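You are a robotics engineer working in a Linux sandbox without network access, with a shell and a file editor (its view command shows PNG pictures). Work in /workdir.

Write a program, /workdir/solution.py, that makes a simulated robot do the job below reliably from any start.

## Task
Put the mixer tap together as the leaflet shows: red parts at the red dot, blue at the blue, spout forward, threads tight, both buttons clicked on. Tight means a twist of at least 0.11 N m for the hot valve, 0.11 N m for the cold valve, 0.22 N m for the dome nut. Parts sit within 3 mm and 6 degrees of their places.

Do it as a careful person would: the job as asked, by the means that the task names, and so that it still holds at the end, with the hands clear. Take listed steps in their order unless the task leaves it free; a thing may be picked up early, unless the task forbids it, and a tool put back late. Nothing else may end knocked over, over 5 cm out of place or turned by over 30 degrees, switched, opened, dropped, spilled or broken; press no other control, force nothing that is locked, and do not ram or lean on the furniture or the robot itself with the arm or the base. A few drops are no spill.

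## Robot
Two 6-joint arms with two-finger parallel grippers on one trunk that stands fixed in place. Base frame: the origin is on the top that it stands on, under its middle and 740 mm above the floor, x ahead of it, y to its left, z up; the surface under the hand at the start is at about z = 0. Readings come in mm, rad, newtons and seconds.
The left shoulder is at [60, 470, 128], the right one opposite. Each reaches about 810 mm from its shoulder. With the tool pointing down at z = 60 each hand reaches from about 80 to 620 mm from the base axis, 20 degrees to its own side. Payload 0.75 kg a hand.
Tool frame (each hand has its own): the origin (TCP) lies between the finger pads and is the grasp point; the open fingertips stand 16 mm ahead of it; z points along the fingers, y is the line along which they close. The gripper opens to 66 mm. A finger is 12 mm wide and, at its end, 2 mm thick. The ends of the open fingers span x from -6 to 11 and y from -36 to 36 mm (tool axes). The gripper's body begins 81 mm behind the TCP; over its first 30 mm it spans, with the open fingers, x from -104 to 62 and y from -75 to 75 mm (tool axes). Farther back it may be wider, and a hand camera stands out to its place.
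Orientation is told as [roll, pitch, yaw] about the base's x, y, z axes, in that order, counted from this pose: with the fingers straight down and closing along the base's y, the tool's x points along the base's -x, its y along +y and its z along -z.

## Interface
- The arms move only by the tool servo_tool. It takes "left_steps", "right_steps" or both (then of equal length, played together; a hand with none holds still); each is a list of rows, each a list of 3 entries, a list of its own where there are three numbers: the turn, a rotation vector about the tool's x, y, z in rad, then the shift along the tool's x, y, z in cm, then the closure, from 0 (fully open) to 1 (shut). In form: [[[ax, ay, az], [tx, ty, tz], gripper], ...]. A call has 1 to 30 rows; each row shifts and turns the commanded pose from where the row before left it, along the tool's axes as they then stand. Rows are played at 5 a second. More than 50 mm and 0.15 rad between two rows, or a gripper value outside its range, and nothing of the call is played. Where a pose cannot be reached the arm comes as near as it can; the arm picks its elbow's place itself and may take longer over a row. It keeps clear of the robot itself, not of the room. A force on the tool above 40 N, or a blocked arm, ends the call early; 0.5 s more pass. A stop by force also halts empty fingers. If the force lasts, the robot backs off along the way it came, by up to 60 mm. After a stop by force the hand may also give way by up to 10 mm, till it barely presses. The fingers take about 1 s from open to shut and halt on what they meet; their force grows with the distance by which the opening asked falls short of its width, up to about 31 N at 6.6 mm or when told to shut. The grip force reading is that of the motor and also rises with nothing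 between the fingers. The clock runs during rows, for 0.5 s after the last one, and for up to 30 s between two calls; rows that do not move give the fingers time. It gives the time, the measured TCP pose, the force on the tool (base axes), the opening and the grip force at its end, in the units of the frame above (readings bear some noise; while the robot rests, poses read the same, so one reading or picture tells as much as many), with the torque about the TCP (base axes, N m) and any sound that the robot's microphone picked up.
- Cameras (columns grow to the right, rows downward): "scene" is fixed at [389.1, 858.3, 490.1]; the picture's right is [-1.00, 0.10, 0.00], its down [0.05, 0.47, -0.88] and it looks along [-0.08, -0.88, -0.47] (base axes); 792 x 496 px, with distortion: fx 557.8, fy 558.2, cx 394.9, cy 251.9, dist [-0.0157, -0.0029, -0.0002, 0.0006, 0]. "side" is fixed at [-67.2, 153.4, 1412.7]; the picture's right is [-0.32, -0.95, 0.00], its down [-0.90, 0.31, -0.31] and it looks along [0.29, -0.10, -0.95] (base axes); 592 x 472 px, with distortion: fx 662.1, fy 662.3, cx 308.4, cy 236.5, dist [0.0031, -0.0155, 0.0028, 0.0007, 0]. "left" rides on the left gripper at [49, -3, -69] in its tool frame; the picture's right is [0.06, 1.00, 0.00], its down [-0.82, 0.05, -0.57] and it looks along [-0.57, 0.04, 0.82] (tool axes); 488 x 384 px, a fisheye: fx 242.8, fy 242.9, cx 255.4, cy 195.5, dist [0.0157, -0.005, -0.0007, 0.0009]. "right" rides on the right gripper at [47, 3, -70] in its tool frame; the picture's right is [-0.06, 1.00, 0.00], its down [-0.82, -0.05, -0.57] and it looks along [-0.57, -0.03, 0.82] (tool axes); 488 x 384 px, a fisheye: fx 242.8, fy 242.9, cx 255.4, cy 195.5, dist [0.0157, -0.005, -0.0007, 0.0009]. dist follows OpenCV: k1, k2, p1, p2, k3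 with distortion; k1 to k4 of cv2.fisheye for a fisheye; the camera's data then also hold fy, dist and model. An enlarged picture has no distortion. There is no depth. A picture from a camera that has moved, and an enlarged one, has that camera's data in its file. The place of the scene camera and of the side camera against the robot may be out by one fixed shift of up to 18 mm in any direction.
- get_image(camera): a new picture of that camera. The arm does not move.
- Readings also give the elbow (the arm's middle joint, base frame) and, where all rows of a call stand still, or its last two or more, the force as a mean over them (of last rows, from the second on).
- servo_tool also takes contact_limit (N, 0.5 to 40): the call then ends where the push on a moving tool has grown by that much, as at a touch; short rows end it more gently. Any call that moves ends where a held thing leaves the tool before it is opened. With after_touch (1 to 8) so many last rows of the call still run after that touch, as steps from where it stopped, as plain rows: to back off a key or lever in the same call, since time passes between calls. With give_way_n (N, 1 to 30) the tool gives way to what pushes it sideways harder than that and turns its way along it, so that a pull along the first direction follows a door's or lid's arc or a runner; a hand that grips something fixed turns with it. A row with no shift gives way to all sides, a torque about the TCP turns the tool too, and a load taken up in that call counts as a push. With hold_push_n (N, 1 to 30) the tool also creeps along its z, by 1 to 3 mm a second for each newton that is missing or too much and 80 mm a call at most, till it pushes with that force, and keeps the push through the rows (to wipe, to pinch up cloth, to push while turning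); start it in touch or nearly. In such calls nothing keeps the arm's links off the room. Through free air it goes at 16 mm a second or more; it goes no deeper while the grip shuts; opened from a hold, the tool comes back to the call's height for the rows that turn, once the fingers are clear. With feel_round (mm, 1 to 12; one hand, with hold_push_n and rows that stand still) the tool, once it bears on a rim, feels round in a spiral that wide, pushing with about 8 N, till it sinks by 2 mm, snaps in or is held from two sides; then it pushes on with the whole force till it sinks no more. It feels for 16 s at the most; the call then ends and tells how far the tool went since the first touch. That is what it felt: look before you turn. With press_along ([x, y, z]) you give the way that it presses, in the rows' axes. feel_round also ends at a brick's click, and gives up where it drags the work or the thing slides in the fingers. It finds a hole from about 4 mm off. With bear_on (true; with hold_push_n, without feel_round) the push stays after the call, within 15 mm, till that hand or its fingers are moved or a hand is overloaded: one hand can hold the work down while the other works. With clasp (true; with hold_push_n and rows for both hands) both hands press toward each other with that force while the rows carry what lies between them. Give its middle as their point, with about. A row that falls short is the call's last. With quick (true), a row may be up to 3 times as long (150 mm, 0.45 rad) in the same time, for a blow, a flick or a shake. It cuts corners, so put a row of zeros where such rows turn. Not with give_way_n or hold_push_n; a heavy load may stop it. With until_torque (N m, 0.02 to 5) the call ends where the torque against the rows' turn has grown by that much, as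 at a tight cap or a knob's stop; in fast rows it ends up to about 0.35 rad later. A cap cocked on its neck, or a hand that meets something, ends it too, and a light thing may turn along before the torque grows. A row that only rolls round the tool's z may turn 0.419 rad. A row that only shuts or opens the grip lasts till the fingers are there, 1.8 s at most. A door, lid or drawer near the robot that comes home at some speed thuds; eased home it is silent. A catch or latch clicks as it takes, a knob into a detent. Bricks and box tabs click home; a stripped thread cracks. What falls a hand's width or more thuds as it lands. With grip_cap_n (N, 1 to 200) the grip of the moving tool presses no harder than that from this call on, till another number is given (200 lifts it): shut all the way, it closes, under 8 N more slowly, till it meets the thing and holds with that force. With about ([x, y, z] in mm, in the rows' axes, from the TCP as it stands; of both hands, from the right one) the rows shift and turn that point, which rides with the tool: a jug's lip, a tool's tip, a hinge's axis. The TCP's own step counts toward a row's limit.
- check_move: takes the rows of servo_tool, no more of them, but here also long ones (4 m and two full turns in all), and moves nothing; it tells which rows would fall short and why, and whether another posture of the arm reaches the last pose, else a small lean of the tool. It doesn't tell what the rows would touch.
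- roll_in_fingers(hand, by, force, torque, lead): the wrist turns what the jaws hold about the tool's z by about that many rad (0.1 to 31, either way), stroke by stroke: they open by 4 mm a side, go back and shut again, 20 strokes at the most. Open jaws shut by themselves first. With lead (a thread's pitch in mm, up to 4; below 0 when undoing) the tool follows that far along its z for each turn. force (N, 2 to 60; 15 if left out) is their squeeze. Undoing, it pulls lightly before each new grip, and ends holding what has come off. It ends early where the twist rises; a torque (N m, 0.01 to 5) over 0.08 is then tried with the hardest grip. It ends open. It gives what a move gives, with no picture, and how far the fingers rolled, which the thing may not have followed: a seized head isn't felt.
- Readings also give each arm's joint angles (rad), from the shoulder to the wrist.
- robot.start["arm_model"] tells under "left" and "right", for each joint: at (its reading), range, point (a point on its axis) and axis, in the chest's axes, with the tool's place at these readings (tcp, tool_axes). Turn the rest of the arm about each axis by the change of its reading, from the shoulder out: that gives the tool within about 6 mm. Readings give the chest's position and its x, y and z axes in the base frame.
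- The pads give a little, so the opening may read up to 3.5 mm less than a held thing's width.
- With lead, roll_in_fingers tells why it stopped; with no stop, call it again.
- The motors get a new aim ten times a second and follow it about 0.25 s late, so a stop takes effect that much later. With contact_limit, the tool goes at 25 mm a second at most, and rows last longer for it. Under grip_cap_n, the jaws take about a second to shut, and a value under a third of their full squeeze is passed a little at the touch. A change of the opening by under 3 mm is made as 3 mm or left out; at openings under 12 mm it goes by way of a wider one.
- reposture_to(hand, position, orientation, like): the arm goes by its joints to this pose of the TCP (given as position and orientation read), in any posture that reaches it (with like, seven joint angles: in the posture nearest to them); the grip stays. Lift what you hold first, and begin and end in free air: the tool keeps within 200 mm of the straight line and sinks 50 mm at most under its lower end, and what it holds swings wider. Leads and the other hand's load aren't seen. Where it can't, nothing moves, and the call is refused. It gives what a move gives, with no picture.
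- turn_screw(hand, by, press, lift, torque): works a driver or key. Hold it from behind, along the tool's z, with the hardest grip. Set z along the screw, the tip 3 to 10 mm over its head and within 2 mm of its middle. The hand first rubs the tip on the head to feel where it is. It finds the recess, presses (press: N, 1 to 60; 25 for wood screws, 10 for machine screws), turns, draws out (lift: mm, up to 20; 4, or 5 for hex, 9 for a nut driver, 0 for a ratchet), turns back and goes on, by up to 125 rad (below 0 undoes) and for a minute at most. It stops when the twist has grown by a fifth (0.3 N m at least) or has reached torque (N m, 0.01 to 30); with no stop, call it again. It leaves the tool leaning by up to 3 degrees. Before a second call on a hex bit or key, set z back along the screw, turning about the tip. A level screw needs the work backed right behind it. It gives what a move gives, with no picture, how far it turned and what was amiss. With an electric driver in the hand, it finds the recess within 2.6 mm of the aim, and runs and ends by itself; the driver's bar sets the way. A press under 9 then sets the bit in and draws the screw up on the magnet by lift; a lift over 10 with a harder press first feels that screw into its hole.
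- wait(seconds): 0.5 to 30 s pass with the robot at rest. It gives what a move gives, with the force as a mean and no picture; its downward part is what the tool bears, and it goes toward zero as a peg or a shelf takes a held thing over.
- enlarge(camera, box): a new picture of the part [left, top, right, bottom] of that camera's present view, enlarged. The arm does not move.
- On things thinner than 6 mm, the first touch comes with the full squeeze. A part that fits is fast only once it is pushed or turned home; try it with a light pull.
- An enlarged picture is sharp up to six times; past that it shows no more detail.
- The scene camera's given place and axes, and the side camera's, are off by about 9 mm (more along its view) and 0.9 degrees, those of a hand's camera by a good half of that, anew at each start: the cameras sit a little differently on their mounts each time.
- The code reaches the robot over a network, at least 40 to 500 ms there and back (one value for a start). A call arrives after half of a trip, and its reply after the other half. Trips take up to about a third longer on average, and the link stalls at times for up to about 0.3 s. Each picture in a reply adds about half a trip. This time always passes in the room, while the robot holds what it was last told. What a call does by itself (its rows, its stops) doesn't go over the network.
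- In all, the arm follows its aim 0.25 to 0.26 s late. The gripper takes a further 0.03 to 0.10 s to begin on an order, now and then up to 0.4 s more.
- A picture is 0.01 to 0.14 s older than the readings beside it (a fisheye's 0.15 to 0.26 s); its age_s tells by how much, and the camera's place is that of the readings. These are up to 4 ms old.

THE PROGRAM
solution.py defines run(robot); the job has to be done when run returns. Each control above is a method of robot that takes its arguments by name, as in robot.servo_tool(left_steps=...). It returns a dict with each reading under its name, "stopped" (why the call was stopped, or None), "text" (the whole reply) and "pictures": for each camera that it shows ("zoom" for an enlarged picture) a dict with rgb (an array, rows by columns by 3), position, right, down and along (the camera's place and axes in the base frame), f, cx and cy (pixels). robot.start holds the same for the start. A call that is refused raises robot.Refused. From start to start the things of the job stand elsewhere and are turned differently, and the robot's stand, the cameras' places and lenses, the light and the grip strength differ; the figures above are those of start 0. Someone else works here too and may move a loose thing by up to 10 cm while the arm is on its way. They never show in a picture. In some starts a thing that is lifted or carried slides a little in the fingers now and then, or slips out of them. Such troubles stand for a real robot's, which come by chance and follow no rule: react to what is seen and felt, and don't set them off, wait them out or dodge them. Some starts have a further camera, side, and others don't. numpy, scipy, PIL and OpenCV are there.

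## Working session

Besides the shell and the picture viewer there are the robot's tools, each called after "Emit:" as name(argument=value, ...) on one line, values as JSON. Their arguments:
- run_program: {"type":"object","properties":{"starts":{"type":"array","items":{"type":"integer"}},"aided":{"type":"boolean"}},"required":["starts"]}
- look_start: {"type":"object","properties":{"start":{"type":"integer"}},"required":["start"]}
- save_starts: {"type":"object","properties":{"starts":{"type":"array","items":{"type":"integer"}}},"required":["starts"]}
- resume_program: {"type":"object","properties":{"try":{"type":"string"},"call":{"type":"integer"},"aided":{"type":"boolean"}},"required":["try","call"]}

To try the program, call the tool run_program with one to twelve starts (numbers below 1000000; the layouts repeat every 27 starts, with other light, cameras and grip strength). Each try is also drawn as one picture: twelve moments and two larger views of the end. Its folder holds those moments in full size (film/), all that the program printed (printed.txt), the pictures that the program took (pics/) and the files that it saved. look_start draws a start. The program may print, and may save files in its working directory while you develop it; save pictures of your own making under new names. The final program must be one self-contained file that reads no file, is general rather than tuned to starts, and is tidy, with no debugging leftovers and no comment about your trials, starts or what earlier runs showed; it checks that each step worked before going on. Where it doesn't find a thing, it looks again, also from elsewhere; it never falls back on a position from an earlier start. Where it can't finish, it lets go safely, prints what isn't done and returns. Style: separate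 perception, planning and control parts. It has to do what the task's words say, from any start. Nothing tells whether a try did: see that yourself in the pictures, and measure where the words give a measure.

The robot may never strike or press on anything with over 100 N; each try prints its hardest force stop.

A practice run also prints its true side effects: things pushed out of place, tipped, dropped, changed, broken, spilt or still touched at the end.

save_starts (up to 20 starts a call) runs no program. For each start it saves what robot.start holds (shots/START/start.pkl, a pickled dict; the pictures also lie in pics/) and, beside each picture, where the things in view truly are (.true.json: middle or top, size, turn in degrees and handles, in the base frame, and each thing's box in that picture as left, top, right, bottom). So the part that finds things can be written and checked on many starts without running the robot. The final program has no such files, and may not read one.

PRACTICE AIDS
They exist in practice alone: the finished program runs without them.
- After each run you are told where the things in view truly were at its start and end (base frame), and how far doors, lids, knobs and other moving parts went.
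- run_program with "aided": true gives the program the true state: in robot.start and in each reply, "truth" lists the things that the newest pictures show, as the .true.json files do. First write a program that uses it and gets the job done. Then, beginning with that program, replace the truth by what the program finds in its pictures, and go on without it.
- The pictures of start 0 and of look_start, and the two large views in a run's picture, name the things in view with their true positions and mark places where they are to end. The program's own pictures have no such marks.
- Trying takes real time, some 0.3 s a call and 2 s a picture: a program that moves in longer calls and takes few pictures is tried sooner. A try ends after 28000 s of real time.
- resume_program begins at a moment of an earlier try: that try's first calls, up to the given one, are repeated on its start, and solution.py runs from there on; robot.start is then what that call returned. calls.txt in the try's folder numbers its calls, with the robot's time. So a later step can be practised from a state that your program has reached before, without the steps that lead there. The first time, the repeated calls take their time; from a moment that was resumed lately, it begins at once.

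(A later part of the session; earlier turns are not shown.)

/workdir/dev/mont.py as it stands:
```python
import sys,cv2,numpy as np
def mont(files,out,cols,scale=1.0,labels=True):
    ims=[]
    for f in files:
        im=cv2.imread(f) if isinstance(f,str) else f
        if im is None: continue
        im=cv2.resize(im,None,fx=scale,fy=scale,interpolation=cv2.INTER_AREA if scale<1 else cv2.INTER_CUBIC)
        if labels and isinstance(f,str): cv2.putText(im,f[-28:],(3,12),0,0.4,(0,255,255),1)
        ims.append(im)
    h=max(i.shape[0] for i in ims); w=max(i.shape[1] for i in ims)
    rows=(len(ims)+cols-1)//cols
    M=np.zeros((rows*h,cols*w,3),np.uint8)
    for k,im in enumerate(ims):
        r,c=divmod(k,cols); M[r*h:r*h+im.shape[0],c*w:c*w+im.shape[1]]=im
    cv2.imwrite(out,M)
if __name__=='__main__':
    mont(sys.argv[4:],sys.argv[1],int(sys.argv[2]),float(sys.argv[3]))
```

View /workdir/tmp/m1.png

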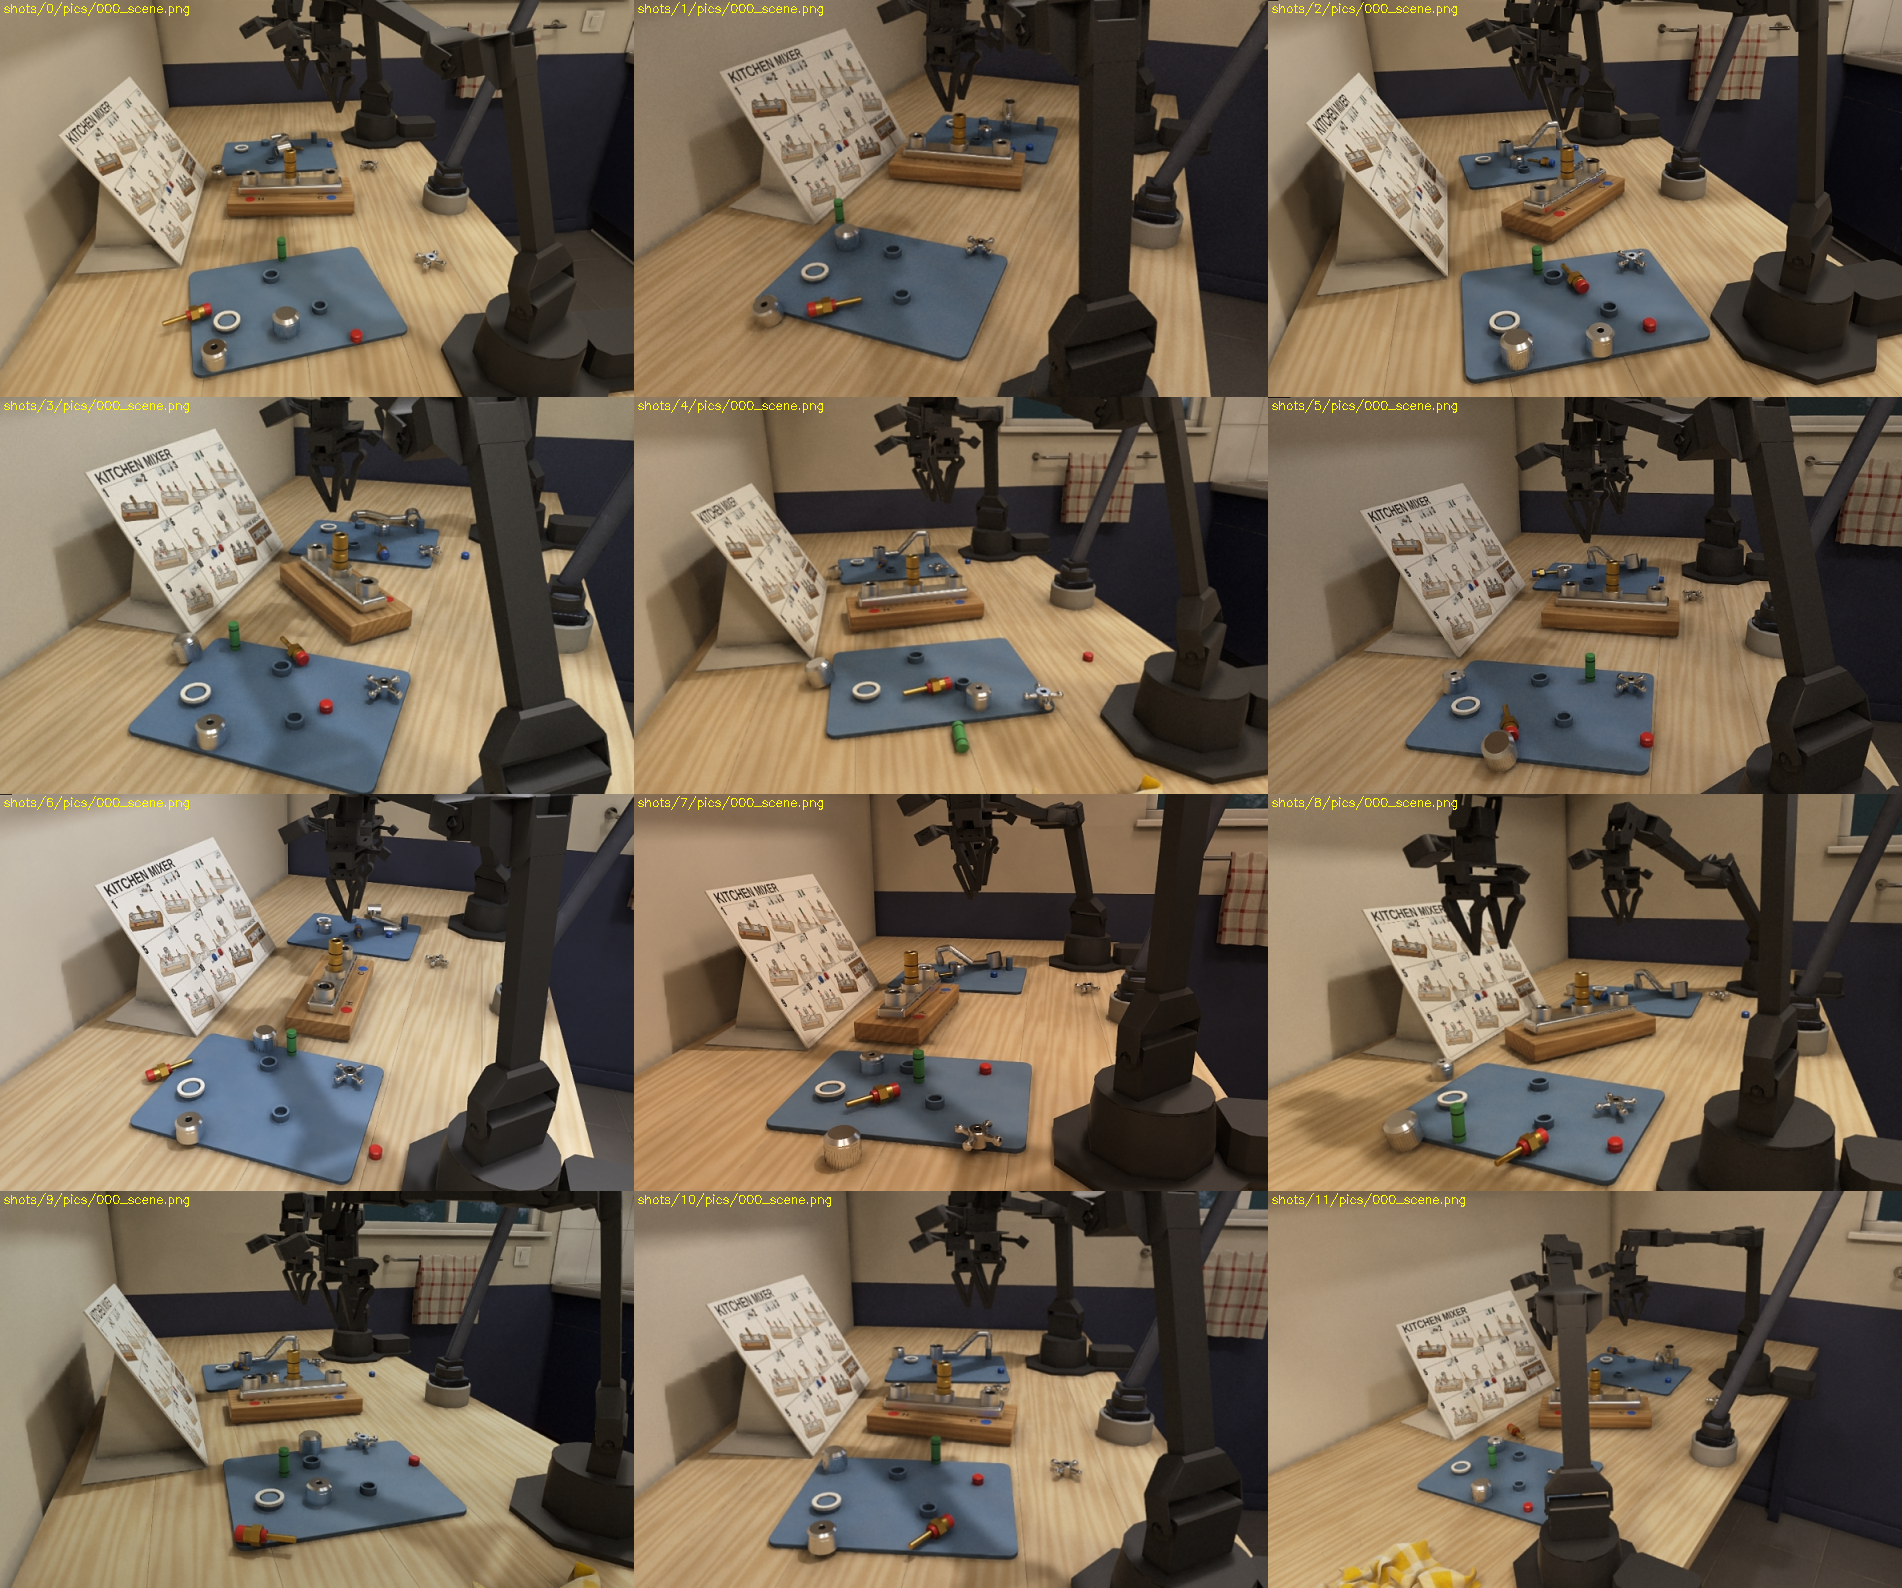

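```bash
cd /workdir; cat > dev/tab.py <<'E'
import json,glob,collections
T=collections.defaultdict(list)
for s in range(27):
    seen={}
    for f in glob.glob(f'shots/{s}/pics/*.true.json'):
        for t in json.load(open(f))['things']:
            seen[(t['name'],tuple(t['centre']))]=t
    for k,t in sorted(seen.items()):
        T[t['name']].append((s,t))
for n,l in T.items():
    print('==',n,l[0][1]['size'])
    print(' | '.join(f"{s}:{[int(c) for c in t['centre']]} y{t['yaw']:.0f} t{t['tilt']}" + (' '+str({k:v for k,v in t.items() if k not in ('name','centre','size','yaw','tilt','foot_top_z','box')}) if len(t)>7 else '') for s,t in l).replace(', ',','))
E
python3 dev/tab.py; ls shots/*/pics/000_side.png | wc -l
cat > solution.py <<'E'
import numpy as np
def run(robot):
    r=robot.enlarge(camera='side',box=[165,0,390,180])
    r=robot.enlarge(camera='side',box=[180,40,280,120])
    r=robot.enlarge(camera='side',box=[280,15,380,95])
    r=robot.enlarge(camera='side',box=[195,95,295,175])
    r=robot.enlarge(camera='side',box=[285,70,385,150])
    print(r['text']); print({k:(v if k!='rgb' else v.shape) for k,v in r['pictures']['zoom'].items()})
    r=robot.enlarge(camera='left',box=[80,220,300,384])
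    r=robot.enlarge(camera='right',box=[205,225,385,384])
    r=robot.enlarge(camera='right',box=[205,225,295,305])
    print(r['text']); print({k:(v if k!='rgb' else v.shape) for k,v in r['pictures']['zoom'].items()})
    r=robot.enlarge(camera='right',box=[40,80,170,180])
    r=robot.enlarge(camera='scene',box=[270,150,450,280])
    r=robot.enlarge(camera='scene',box=[195,365,385,470])
E
```

```text
== check valve [16.0, 16.0, 47.0]
0:[382,186,32] y-9 t0 | 1:[534,153,24] y-153 t0 | 2:[378,262,32] y-59 t0 | 3:[478,193,32] y118 t0 | 4:[365,439,8] y-4 t90 | 5:[319,196,32] y-29 t0 | 6:[378,286,32] y-100 t0 | 7:[349,350,32] y112 t0 | 8:[404,502,32] y-58 t0 | 9:[446,259,32] y162 t0 | 10:[348,164,32] y-89 t0 | 11:[385,301,32] y122 t0 | 12:[315,140,8] y-9 t90 | 13:[399,141,8] y178 t90 | 14:[368,250,32] y-118 t0 | 15:[448,151,24] y-157 t0 | 16:[324,370,32] y-62 t0 | 17:[568,215,8] y-68 t90 | 18:[388,446,32] y-133 t0 | 19:[368,469,32] y23 t0 | 20:[474,407,32] y-16 t0 | 21:[274,415,32] y-177 t0 | 22:[549,294,24] y100 t0 | 23:[399,290,32] y-11 t0 | 24:[463,400,32] y-165 t0 | 25:[322,309,32] y-163 t0 | 26:[317,382,32] y-77 t0
== cold button [18.0, 18.0, 13.0]
0:[216,-388,15] y83 t0 | 1:[275,-290,15] y-163 t0 | 2:[168,-337,15] y-46 t0 | 3:[162,-304,7] y105 t0 | 4:[162,-372,7] y-179 t0 | 5:[217,-356,9] y-95 t90 | 6:[308,-289,15] y-39 t0 | 7:[300,-257,15] y-138 t0 | 8:[100,-178,7] y148 t0 | 9:[90,-233,7] y-136 t0 | 10:[234,-353,15] y-11 t0 | 11:[252,-332,15] y172 t0 | 12:[127,-312,7] y-59 t0 | 13:[234,-397,15] y-32 t0 | 14:[34,-324,7] y166 t0 | 15:[158,-233,7] y56 t0 | 16:[182,-281,15] y-101 t0 | 17:[233,-311,15] y-115 t0 | 18:[170,-257,7] y5 t0 | 19:[265,-289,15] y-166 t0 | 20:[257,-172,15] y24 t0 | 21:[73,-133,7] y-89 t0 | 22:[182,-244,7] y-78 t0 | 23:[129,-351,7] y-136 t0 | 24:[242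,-320,15] y-111 t0 | 25:[178,-272,7] y74 t0 | 26:[287,-309,15] y179 t0
== cold valve [22.0, 25.0, 74.0]
0:[331,-369,19] y-36 t90 | 1:[330,-273,19] y130 t90 | 2:[285,-234,19] y145 t90 | 3:[339,-257,19] y114 t90 | 4:[422,-351,19] y-109 t90 | 5:[532,-337,19] y-23 t90 | 6:[387,-270,19] y-76 t90 | 7:[431,-210,19] y32 t90 | 8:[467,-213,19] y152 t90 | 9:[431,-357,19] y-68 t90 | 10:[412,-381,19] y109 t90 | 11:[511,-488,11] y-108 t90 | 12:[460,-299,19] y9 t90 | 13:[449,-309,19] y-95 t90 | 14:[406,-203,19] y-19 t90 | 15:[515,-469,11] y-10 t90 | 16:[298,-194,19] y-86 t90 | 17:[320,-405,19] y-43 t90 | 18:[339,-280,19] y110 t90 | 19:[481,-180,19] y77 t90 | 20:[425,-201,19] y-146 t90 | 21:[348,-260,19] y123 t90 | 22:[563,-327,11] y32 t89 | 23:[395,-395,19] y159 t90 | 24:[365,-356,19] y-41 t90 | 25:[516,-435,19] y54 t90 | 26:[530,-281,19] y-92 t90
== cross handle [59.0, 59.0, 20.0]
0:[109,223,10] y141 t0 | 0:[129,-228,10] y26 t0 | 1:[90,-290,10] y-124 t0 | 1:[264,168,18] y57 t0 | 2:[193,-171,18] y-19 t0 | 2:[226,278,18] y28 t0 | 3:[235,238,18] y61 t0 | 3:[237,-280,18] y-122 t0 | 4:[232,389,18] y83 t0 | 4:[267,-290,18] y-105 t0 | 5:[140,-237,10] y51 t0 | 5:[252,213,18] y-131 t0 | 6:[174,-172,10] y161 t0 | 6:[270,322,18] y-35 t0 | 7:[78,-178,10] y157 t0 | 7:[247,496,18] y70 t0 | 8:[169,-332,10] y113 t0 | 8:[245,373,18] y39 t0 | 9:[206,-378,11] y-83 t3 | 9:[289,192,18] y91 t0 | 10:[133,167,10] y46 t0 | 10:[245,-211,10] y-95 t0 | 11:[83,-268,10] y-74 t0 | 11:[234,267,18] y94 t0 | 12:[202,280,11] y-180 t3 | 12:[263,-254,18] y-19 t0 | 13:[88,264,10] y38 t0 | 13:[204,-320,11] y81 t3 | 14:[80,235,10] y159 t0 | 14:[218,-205,18] y152 t0 | 15:[156,181,10] y163 t0 | 15:[299,-260,18] y-84 t0 | 16:[108,222,10] y-4 t0 | 16:[165,-358,18] y-167 t0 | 17:[147,-223,10] y20 t0 | 17:[286,153,14] y-73 t24 |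 18:[104,262,10] y139 t0 | 18:[164,-115,10] y115 t0 | 19:[121,351,10] y-9 t0 | 19:[220,-180,18] y36 t0 | 20:[136,-255,10] y157 t0 | 20:[302,307,18] y167 t0 | 21:[189,280,18] y52 t0 | 21:[232,-227,18] y37 t0 | 22:[105,-324,10] y-150 t0 | 22:[257,392,18] y6 t0 | 23:[248,-315,18] y-6 t0 | 23:[270,207,18] y167 t0 | 24:[155,-235,10] y146 t0 | 24:[283,225,18] y8 t0 | 25:[157,273,10] y104 t0 | 25:[300,-333,18] y-74 t0 | 26:[217,202,18] y117 t0 | 26:[221,-268,18] y124 t0
== dome nut [40.0, 40.0, 34.0]
0:[382,370,25] y47 t0 | 1:[476,227,25] y-62 t0 | 2:[434,446,25] y72 t0 | 3:[543,228,21] y-35 t14 | 4:[552,256,21] y-129 t14 | 5:[397,404,23] y65 t23 | 6:[429,278,25] y172 t0 | 7:[392,537,17] y175 t0 | 8:[469,522,22] y144 t16 | 9:[384,186,25] y124 t0 | 10:[510,198,25] y-89 t0 | 11:[330,396,25] y62 t0 | 12:[328,416,22] y138 t18 | 13:[501,156,23] y-178 t20 | 14:[389,434,25] y-166 t0 | 15:[401,177,25] y-88 t0 | 16:[500,335,23] y32 t19 | 17:[316,398,25] y26 t0 | 18:[544,323,23] y97 t23 | 19:[495,493,22] y18 t17 | 20:[374,230,25] y-47 t0 | 21:[303,482,22] y52 t15 | 22:[328,407,25] y97 t0 | 23:[399,403,25] y-163 t0 | 24:[348,412,25] y178 t0 | 25:[420,299,25] y-76 t0 | 26:[339,249,25] y-173 t0
== drying board [240.0, 320.0, 20.0]
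0:[374,298,10] y-81 t0 | 0:[375,-345,21] y-90 t0 | 1:[375,285,10] y-90 t0 | 1:[388,-345,21] y-88 t0 | 2:[319,-263,21] y-85 t0 | 2:[338,348,10] y-90 t0 | 3:[368,290,10] y-92 t0 | 3:[390,-336,21] y-89 t0 | 4:[375,285,10] y-90 t0 | 4:[383,-366,21] y-86 t0 | 5:[376,277,10] y-89 t0 | 5:[386,-361,21] y-90 t0 | 6:[382,390,10] y-91 t0 | 6:[395,-288,21] y-91 t0 | 7:[353,376,10] y-90 t0 | 7:[384,-256,21] y-91 t0 | 8:[359,394,10] y-93 t0 | 8:[375,-245,21] y-90 t0 | 9:[377,298,10] y-91 t0 | 9:[378,-327,21] y-90 t0 | 10:[379,-394,21] y-86 t0 | 10:[382,275,10] y-89 t0 | 11:[331,301,10] y-83 t0 | 11:[384,-357,21] y-86 t0 | 12:[375,285,10] y-90 t0 | 12:[379,-338,21] y-91 t0 | 13:[375,-345,21] y-90 t0 | 13:[375,285,10] y-90 t0 | 14:[331,-266,21] y-88 t0 | 14:[336,335,10] y-92 t0 | 15:[375,285,10] y-90 t0 | 15:[379,-312,21] y-84 t0 | 16:[306,-291,21] y-91 t0 | 16:[330,310,10] y-89 t0 | 17:[375,285,10] y-90 t0 | 18:[376,379,10] y-90 t0 | 18:[384,-268,21] y-93 t0 | 19:[356,-233,21] y-74 t0 | 19:[383,367,10] y-93 t0 | 20:[382,322,10] y-93 t0 | 20:[386,-241,21] y-87 t0 | 21:[324,343,10] y-97 t0 | 21:[350,-288,21] y-85 t0 | 22:[357,321,10] y-83 t0 | 22:[375,-345,21] y-90 t0 | 23:[383,302,10] y-91 t0 | 23:[390,-364,21] y-92 t0 | 24:[355,305,10] y-93 t0 | 24:[381,-341,21] y-88 t0 | 25:[375,-345,21] y-90 t0 | 25:[375,285,10] y-90 t0 | 26:[331,268,10] y-83 t0 | 26:[374,-334,21] y-89 t0
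== glide ring [40.0, 40.0, 5.0]
0:[471,351,19] y-81 t0 | 0:[480,-381,19] y-90 t0 | 1:[480,321,19] y-90 t0 | 1:[495,-376,19] y-88 t0 | 2:[427,-290,19] y-85 t0 | 2:[443,384,19] y-90 t0 | 3:[474,323,19] y-92 t0 | 3:[496,-370,19] y-89 t0 | 4:[480,321,19] y-90 t0 | 4:[490,-395,19] y-86 t0 | 5:[480,314,19] y-89 t0 | 5:[492,-396,19] y-90 t0 | 6:[488,425,19] y-91 t0 | 6:[500,-326,19] y-91 t0 | 7:[458,412,19] y-90 t0 | 7:[488,-295,19] y-91 t0 | 8:[466,424,19] y-93 t0 | 8:[480,-281,19] y-90 t0 | 9:[483,-363,19] y-90 t0 | 9:[483,332,19] y-91 t0 | 10:[486,-423,19] y-86 t0 | 10:[486,313,19] y-89 t0 | 11:[431,349,19] y-83 t0 | 11:[491,-385,19] y-86 t0 | 12:[480,321,19] y-90 t0 | 12:[483,-375,19] y-91 t0 | 13:[480,-381,19] y-90 t0 | 13:[480,321,19] y-90 t0 | 14:[437,-298,19] y-88 t0 | 14:[441,368,19] y-92 t0 | 15:[480,321,19] y-90 t0 | 15:[487,-338,19] y-84 t0 | 16:[410,-329,19] y-91 t0 | 16:[434,348,19] y-89 t0 | 17:[465,-442,19] y-98 t0 | 17:[480,321,19] y-90 t0 | 18:[481,415,19] y-90 t0 | 18:[486,-309,19] y-93 t0 | 19:[467,-240,19] y-74 t0 | 19:[489,398,19] y-93 t0 | 20:[488,353,19] y-93 t0 | 20:[493,-270,19] y-87 t0 | 21:[433,366,19] y-97 t0 | 21:[457,-316,19] y-85 t0 | 22:[457,369,19] y-83 t0 | 22:[480,-381,19] y-90 t0 | 23:[489,337,19] y-91 t0 | 23:[494,-403,19] y-92 t0 | 24:[462,336,19] y-93 t0 | 24:[487,-373,19] y-88 t0 | 25:[480,-381,19] y-90 t0 | 25:[480,321,19] y-90 t0 | 26:[431,316,19] y-83 t0 | 26:[480,-368,19] y-89 t0
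== hot button [18.0, 18.0, 13.0]
0:[281,399,15] y45 t0 | 1:[75,326,7] y82 t0 | 2:[256,434,15] y32 t0 | 3:[299,294,15] y5 t0 | 4:[98,268,7] y-157 t0 | 5:[220,342,15] y-17 t0 | 6:[203,452,7] y-69 t0 | 7:[259,306,15] y-170 t0 | 8:[221,461,15] y-50 t0 | 9:[232,279,15] y37 t0 | 10:[276,223,15] y89 t0 | 11:[228,384,15] y-108 t0 | 12:[144,218,7] y16 t0 | 13:[151,372,7] y150 t0 | 14:[250,345,15] y-92 t0 | 15:[206,341,10] y-166 t35 | 16:[253,356,15] y173 t0 | 17:[46,249,7] y-105 t0 | 18:[263,428,15] y22 t0 | 19:[307,344,15] y61 t0 | 20:[184,332,7] y137 t0 | 21:[177,354,15] y37 t0 | 22:[243,203,15] y-83 t0 | 23:[204,352,7] y-10 t0 | 24:[266,406,15] y71 t0 | 25:[282,151,9] y8 t90 | 26:[216,328,15] y146 t0
== hot valve [22.0, 25.0, 74.0]
0:[533,334,19] y-159 t90 | 1:[412,379,19] y38 t90 | 2:[330,301,19] y103 t90 | 3:[387,182,19] y138 t90 | 4:[392,334,19] y-169 t90 | 5:[408,340,19] y115 t90 | 6:[548,387,12] y-38 t88 | 7:[394,426,19] y-136 t90 | 8:[316,511,19] y-110 t90 | 9:[504,417,19] y12 t90 | 10:[331,371,19] y-125 t90 | 11:[435,155,11] y-25 t90 | 12:[533,190,19] y133 t90 | 13:[322,189,19] y-5 t90 | 14:[505,443,19] y177 t90 | 15:[395,384,19] y38 t90 | 16:[370,399,19] y120 t90 | 17:[514,384,19] y78 t90 | 18:[474,338,19] y124 t90 | 19:[515,265,19] y-105 t90 | 20:[302,198,11] y-118 t88 | 21:[581,428,11] y91 t90 | 22:[331,255,19] y142 t90 | 23:[364,159,11] y-9 t90 | 24:[404,328,19] y-109 t90 | 25:[372,372,19] y128 t90 | 26:[521,339,11] y-18 t90
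== swivel spout [40.0, 182.0, 86.0]
0:[359,-405,22] y-41 t86 | 1:[370,-469,33] y-168 t10 | 2:[290,-346,51] y-85 t0 | 3:[383,-504,16] y14 t90 | 4:[352,-448,51] y-86 t0 | 5:[368,-471,36] y58 t18 | 6:[339,-387,19] y-74 t90 | 7:[382,-358,38] y84 t14 | 8:[329,-319,38] y57 t14 | 9:[342,-407,51] y-90 t0 | 10:[348,-476,51] y-86 t0 | 11:[332,-478,33] y-172 t10 | 12:[341,-417,51] y-91 t0 | 13:[369,-440,36] y-4 t18 | 14:[298,-348,51] y-88 t0 | 15:[327,-459,33] y144 t11 | 16:[283,-391,36] y16 t18 | 17:[319,-465,51] y-98 t0 | 18:[343,-346,51] y-93 t0 | 19:[343,-320,51] y-74 t0 | 20:[355,-323,51] y-87 t0 | 21:[320,-371,51] y-85 t0 | 22:[339,-425,51] y-90 t0 | 23:[352,-443,51] y-92 t0 | 24:[348,-422,51] y-88 t0 | 25:[339,-425,51] y-90 t0 | 26:[337,-464,35] y103 t21
== tap body [280.0, 120.0, 135.0]
0:[351,-45,68] y176 t0 | 1:[397,-119,68] y9 t0 | 2:[274,25,68] y-137 t0 | 3:[368,-19,68] y-45 t0 | 4:[371,7,68] y-175 t0 | 5:[316,-67,68] y0 t0 | 6:[361,76,68] y-88 t0 | 7:[430,64,68] y-95 t0 | 8:[397,85,68] y54 t0 | 9:[359,-39,68] y177 t0 | 10:[351,-3,68] y173 t0 | 11:[323,-25,68] y-149 t0 | 12:[424,-34,68] y-112 t0 | 13:[333,0,68] y28 t0 | 14:[254,26,68] y57 t0 | 15:[299,-29,68] y35 t0 | 16:[316,-2,68] y165 t0 | 17:[339,-8,68] y6 t0 | 18:[379,88,68] y-121 t0 | 19:[331,43,68] y-165 t0 | 20:[311,5,68] y179 t0 | 21:[338,56,68] y22 t0 | 22:[341,-45,68] y120 t0 | 23:[418,-43,68] y-102 t0 | 24:[358,-53,68] y11 t0 | 25:[422,-8,68] y-114 t0 | 26:[315,-72,68] y19 t0
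== valve shroud [38.0, 38.0, 27.0]
0:[483,418,22] y69 t0 | 0:[534,-214,18] y171 t15 | 1:[396,-330,22] y148 t0 | 1:[494,420,18] y31 t15 | 2:[331,452,22] y38 t0 | 2:[344,-243,22] y-175 t0 | 3:[364,-386,22] y-106 t0 | 3:[416,388,22] y66 t0 | 4:[323,373,22] y-136 t0 | 4:[551,-305,19] y61 t17 | 5:[481,-338,22] y20 t0 | 5:[524,256,22] y-90 t0 | 6:[447,500,22] y-89 t0 | 6:[478,-267,22] y-165 t0 | 7:[394,-266,22] y94 t0 | 7:[426,326,22] y47 t0 | 8:[549,329,14] y99 t0 | 8:[551,-264,18] y148 t15 | 9:[372,-215,22] y-34 t0 | 9:[413,339,22] y89 t0 | 10:[464,395,22] y124 t0 | 10:[532,-478,22] y-159 t0 | 11:[429,238,22] y-159 t0 | 11:[444,-220,18] y-69 t17 | 12:[482,-450,22] y-91 t0 | 12:[531,248,22] y-9 t0 | 13:[429,401,22] y-151 t0 | 13:[452,-481,18] y-10 t15 | 14:[299,-268,22] y-85 t0 | 14:[323,469,18] y-171 t16 | 15:[375,271,22] y-170 t0 | 15:[432,-419,22] y116 t0 | 16:[346,212,22] y25 t0 | 16:[454,-429,18] y-68 t15 | 17:[411,328,22] y-73 t0 | 17:[541,-397,18] y71 t16 | 18:[332,-128,18] y-118 t14 | 18:[455,507,19] y-67 t21 | 19:[395,362,22] y-15 t0 | 19:[411,-172,22] y-158 t0 | 20:[413,309,22] y-149 t0 | 20:[542,-360,19] y179 t19 | 21:[379,465,19] y63 t22 | 21:[472,-223,22] y42 t0 | 22:[320,185,19] y-5 t19 | 22:[440,-247,22] y87 t0 | 23:[465,399,22] y81 t0 | 23:[467,-332,22] y-3 t0 | 24:[430,170,19] y-127 t17 | 24:[487,-240,22] y-13 t0 | 25:[376,-212,18] y45 t16 | 25:[507,402,22] y-137 t0 | 26:[387,378,22] y17 t0 | 26:[469,-220,22] y82 t0
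== leaflet [420.0, 193.0, 265.0]
17:[657,-36,133] y-90 t0
27
```

Emit:
run_program(starts=[0], aided=true)

```text
start 0: the program ran to its end; ended at 3 s after 11 calls; force stops 0; side effects: none; picture: runs/003_start0/film.png
truly, at the start (base frame, mm): tap body middle [351.0, -45.0, 68.0], turned 176.0 degrees; valve shroud middle [483.0, 418.0, 22.0], turned 69.0 degrees; cross handle middle [109.0, 223.0, 10.0], turned 141.0 degrees; glide ring middle [471.0, 351.0, 19.0], turned -81.0 degrees; valve shroud middle [534.0, -214.0, 18.0], turned 171.0 degrees; cross handle middle [129.0, -228.0, 10.0], turned 26.0 degrees; glide ring middle [480.0, -381.0, 19.0], turned -90.0 degrees; check valve middle [382.0, 186.0, 32.0], turned -9.0 degrees; swivel spout middle [359.0, -405.0, 22.0], turned -41.0 degrees; hot valve middle [533.0, 334.0, 19.0], turned -159.0 degrees; hot button middle [281.0, 399.0, 15.0], turned 45.0 degrees; cold valve middle [331.0, -369.0, 19.0], turned -36.0 degrees; cold button middle [216.0, -388.0, 15.0], turned 83.0 degrees; dome nut middle [382.0, 370.0, 25.0], turned 47.0 degrees; drying board middle [375.0, -345.0, 21.0], turned -90.0 degrees; drying board middle [374.0, 298.0, 10.0], turned -81.0 degrees
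truly, at the end (base frame, mm): tap body middle [351.0, -45.0, 68.0], turned 176.0 degrees; valve shroud middle [483.0, 418.0, 22.0], turned 69.0 degrees; cross handle middle [109.0, 223.0, 10.0], turned 141.0 degrees; glide ring middle [471.0, 351.0, 19.0], turned -81.0 degrees; valve shroud middle [534.0, -214.0, 18.0], turned 171.0 degrees; cross handle middle [129.0, -228.0, 10.0], turned 26.0 degrees; glide ring middle [480.0, -381.0, 19.0], turned -90.0 degrees; check valve middle [382.0, 186.0, 32.0], turned -9.0 degrees; swivel spout middle [359.0, -405.0, 22.0], turned -41.0 degrees; hot valve middle [533.0, 334.0, 19.0], turned -159.0 degrees; hot button middle [281.0, 399.0, 15.0], turned 45.0 degrees; cold valve middle [331.0, -369.0, 19.0], turned -36.0 degrees; cold button middle [216.0, -388.0, 15.0], turned 83.0 degrees; dome nut middle [382.0, 370.0, 25.0], turned 47.0 degrees; drying board middle [375.0, -345.0, 21.0], turned -90.0 degrees; drying board middle [374.0, 298.0, 10.0], turned -81.0 degrees
5.92 times; it has an f, cx and cy of its own
{'position': array([ -67.2,  153.4, 1412.7]), 'right': array([-0.3214, -0.9469,  0.    ]), 'down': array([-0.9015,  0.306 , -0.306 ]), 'along': array([ 0.2898, -0.0983, -0.952 ]), 'f': 3916.5, 'cx': 138.7, 'cy': 987.2, 'age_s': 0.092, 'rgb': (476, 592, 3)}
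5.00 times; it has an f, cx and cy of its own
{'position': array([ 278. , -132.9,  337.6]), 'right': array([ 0.0561,  0.9983, -0.0107]), 'down': array([ 0.8222, -0.0401,  0.5678]), 'along': array([ 0.5665, -0.0406, -0.8231]), 'f': 1214.4, 'cx': 273.8, 'cy': -127.8, 'age_s': 0.172, 'rgb': (488, 488, 3)}
```

```bash
cd /workdir; ls -R runs/003_start0; cat runs/003_start0/calls.txt; python3 dev/mont.py tmp/m1.png 3 1 runs/003_start0/pics/*zoom*.png; ls pics; python3 -c "import mujoco; print(mujoco.__version__)"
```

```text
runs/003_start0:
calls.txt
film
film.png
pics
printed.txt
solution.py

runs/003_start0/film:
00_0s.png
01_0s.png
02_0s.png
03_0s.png
04_0s.png
05_0s.png
06_3s.png
07_3s.png
08_3s.png
09_3s.png
10_3s.png
11_3s.png

runs/003_start0/pics:
000_left.json
000_left.png
000_right.json
000_right.png
000_scene.json
000_scene.png
000_side.json
000_side.png
001_zoom.json
001_zoom.png
002_zoom.json
002_zoom.png
003_zoom.json
003_zoom.png
004_zoom.json
004_zoom.png
005_zoom.json
005_zoom.png
006_zoom.json
006_zoom.png
007_zoom.json
007_zoom.png
008_zoom.json
008_zoom.png
009_zoom.json
009_zoom.png
010_zoom.json
010_zoom.png
011_zoom.json
011_zoom.png
1 0.1 s enlarge
2 0.4 s enlarge
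3 0.6 s enlarge
4 0.9 s enlarge
5 1.1 s enlarge
6 1.4 s enlarge
7 1.7 s enlarge
8 1.9 s enlarge
9 2.1 s enlarge
10 2.4 s enlarge
11 2.6 s enlarge
3.10.0
```

View /workdir/tmp/m1.png

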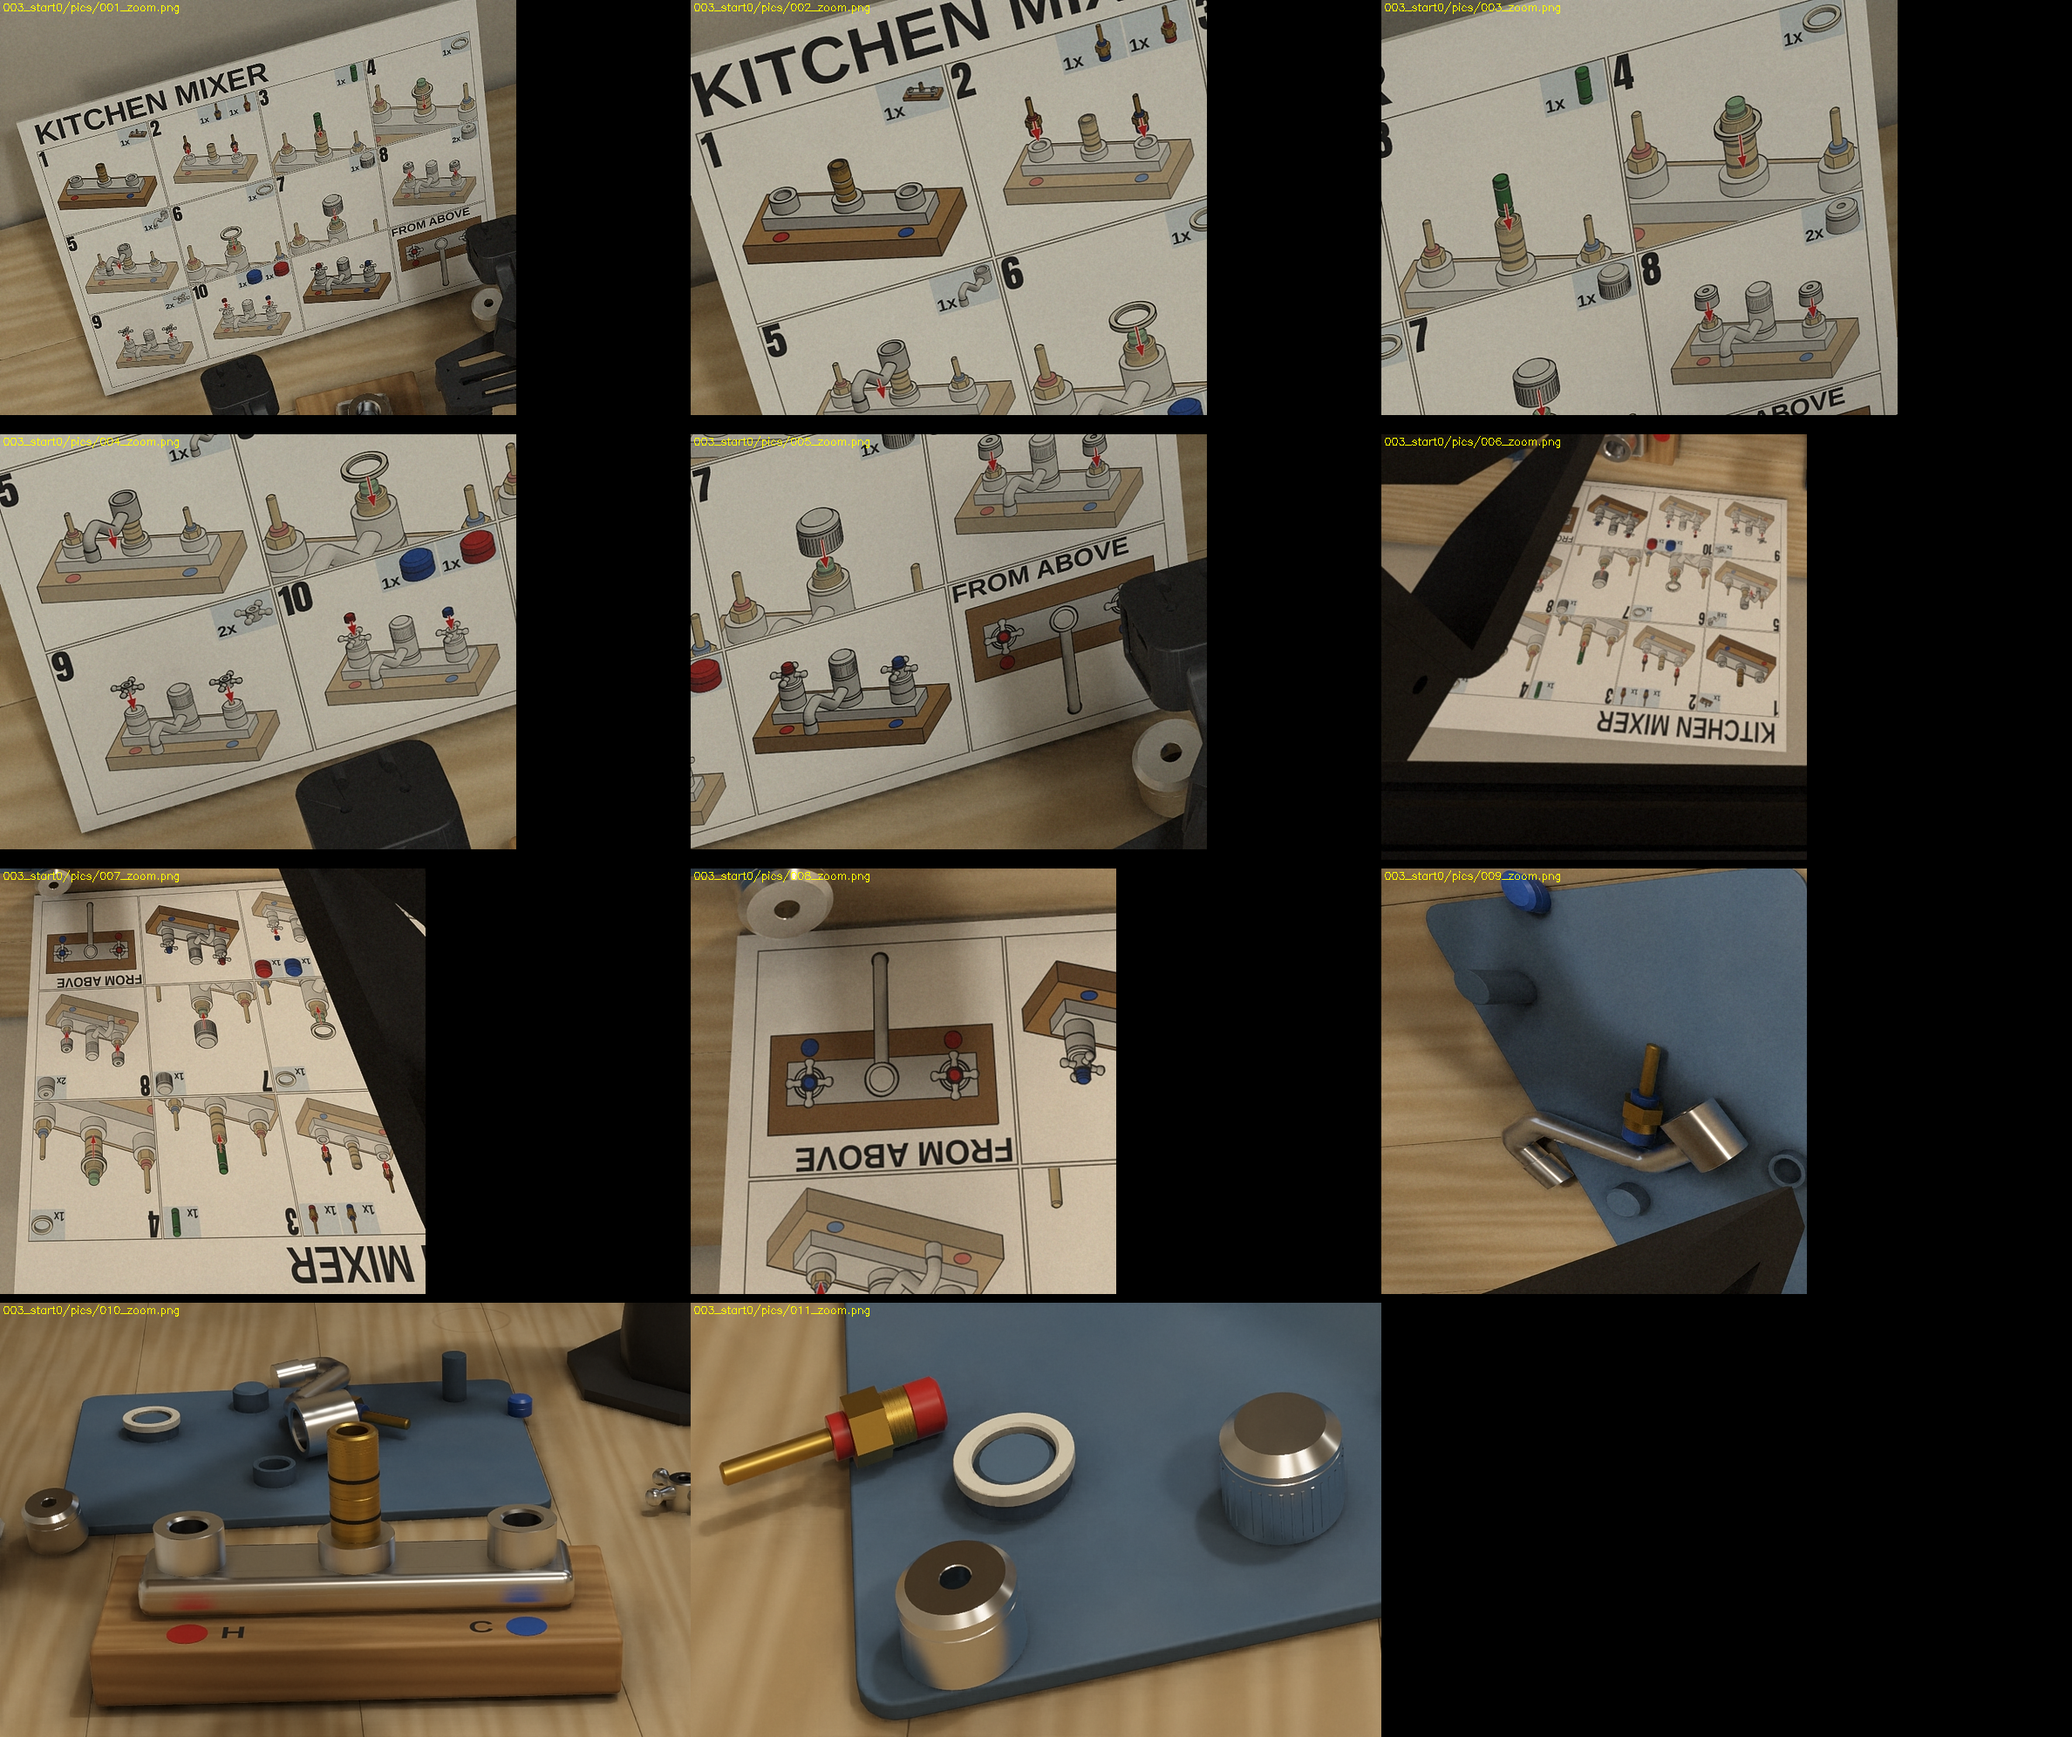

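```bash
cd /workdir; cat > dev/reach.py <<'E'
import json,glob,numpy as np
for s in range(27):
    t=[t for t in json.load(open(f'shots/{s}/pics/000_side.true.json'))['things'] if t['name']=='tap body'][0]
    c=np.array(t['centre'][:2]); a=np.radians(t['yaw']); u=np.array([np.cos(a),np.sin(a)])
    P=[c-85*u,c,c+85*u]
    print(s,c,t['yaw'],'L',[int(np.linalg.norm(p-[60,470])) for p in P],'R',[int(np.linalg.norm(p-[60,-470])) for p in P])
E
python3 dev/reach.py
cat > solution.py <<'E'
import numpy as np, os, sys, time
def run(robot):
    print(os.getcwd(), sys.path[:3], os.listdir('.'), os.path.exists('/workdir/dev'), os.cpu_count())
    print([a for a in dir(robot) if not a.startswith('_')])
    t=time.time()
    r=robot.servo_tool(right_steps=[[[0,0,0],[0,0,0],0]])
    print(time.time()-t, r['text']); print(r.keys(), r['pictures'].keys())
    for k in range(3):
        t=time.time()
        r=robot.servo_tool(right_steps=[[[0,0,0],[0,0,0],0]]*3)
        print(time.time()-t, r['time_s'], r['right_position'], r['right_orientation'])
    for k in range(6):
        t=time.time()
        r=robot.servo_tool(right_steps=[[[0,0,0],[0.1,0,0],0]])
        print(time.time()-t, r['time_s'], r['right_position'], r['right_orientation'], r['right_force'])
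    t=time.time()
    r=robot.servo_tool(right_steps=[[[0,0,0],[0,0,2],0]]*3,left_steps=[[[0,0,0],[0,2,0],0]]*3)
    print(time.time()-t, r['text']); print(r.keys(), r['pictures'].keys())
    t=time.time()
    r=robot.wait(seconds=1)
    print(time.time()-t, r['text'])
    t=time.time()
    r=robot.get_image(camera='right')
    print(time.time()-t, r['text'], r.keys())
    t=time.time()
    r=robot.enlarge(camera='right',box=[100,50,400,300])
    print(time.time()-t, r['text'], r.keys())
    t=time.time()
    r=robot.check_move(right_steps=[[[0,0,0],[-30,0,0],0]])
    print(time.time()-t, r)
    t=time.time()
    r=robot.reposture_to(hand='right',position=[300,-200,200],orientation=[0,0,1.0])
    print(time.time()-t, r['text'])
E
```

```text
0 [351. -45.] 176.0 L [642, 591, 549] R [562, 515, 477]
1 [ 397. -119.] 9.0 L [653, 678, 713] R [421, 486, 556]
2 [274.  25.] -137.0 L [475, 493, 525] R [618, 539, 462]
3 [368. -19.] -45.0 L [495, 577, 661] R [568, 546, 536]
4 [371.   7.] -175.0 L [603, 557, 522] R [625, 569, 521]
5 [316. -67.] 0.0 L [563, 594, 636] R [437, 477, 527]
6 [361.  76.] -88.0 L [429, 495, 567] R [697, 623, 552]
7 [430.  64.] -95.0 L [495, 549, 610] R [724, 649, 577]
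8 [397.  85.] 54.0 L [536, 511, 499] R [564, 649, 734]
9 [359. -39.] 177.0 L [641, 590, 548] R [573, 524, 485]
10 [351.  -3.] 173.0 L [611, 555, 506] R [591, 550, 520]
11 [323. -25.] -149.0 L [562, 560, 571] R [593, 516, 443]
12 [424. -34.] -112.0 L [580, 621, 670] R [649, 567, 487]
13 [333.   0.] 28.0 L [546, 543, 553] R [473, 543, 617]
14 [254.  26.] 57.0 L [536, 484, 443] R [449, 532, 616]
15 [299. -29.] 35.0 L [573, 553, 545] R [427, 501, 578]
16 [316.  -2.] 165.0 L [598, 536, 482] R [559, 533, 519]
17 [339.  -8.] 6.0 L [524, 553, 593] R [493, 539, 594]
18 [379.  88.] -121.0 L [476, 497, 531] R [727, 642, 557]
19 [331.  43.] -165.0 L [537, 505, 487] R [641, 580, 526]
20 [311.   5.] 179.0 L [574, 528, 492] R [580, 537, 504]
21 [338.  56.] 22.0 L [488, 498, 522] R [532, 594, 662]
22 [341. -45.] 120.0 L [671, 586, 501] R [477, 509, 552]
23 [418. -43.] -102.0 L [570, 625, 686] R [633, 557, 483]
24 [358. -53.] 11.0 L [580, 601, 634] R [454, 512, 577]
25 [422.  -8.] -114.0 L [563, 599, 644] R [669, 586, 504]
26 [315. -72.] 19.0 L [595, 598, 614] R [409, 472, 541]
```

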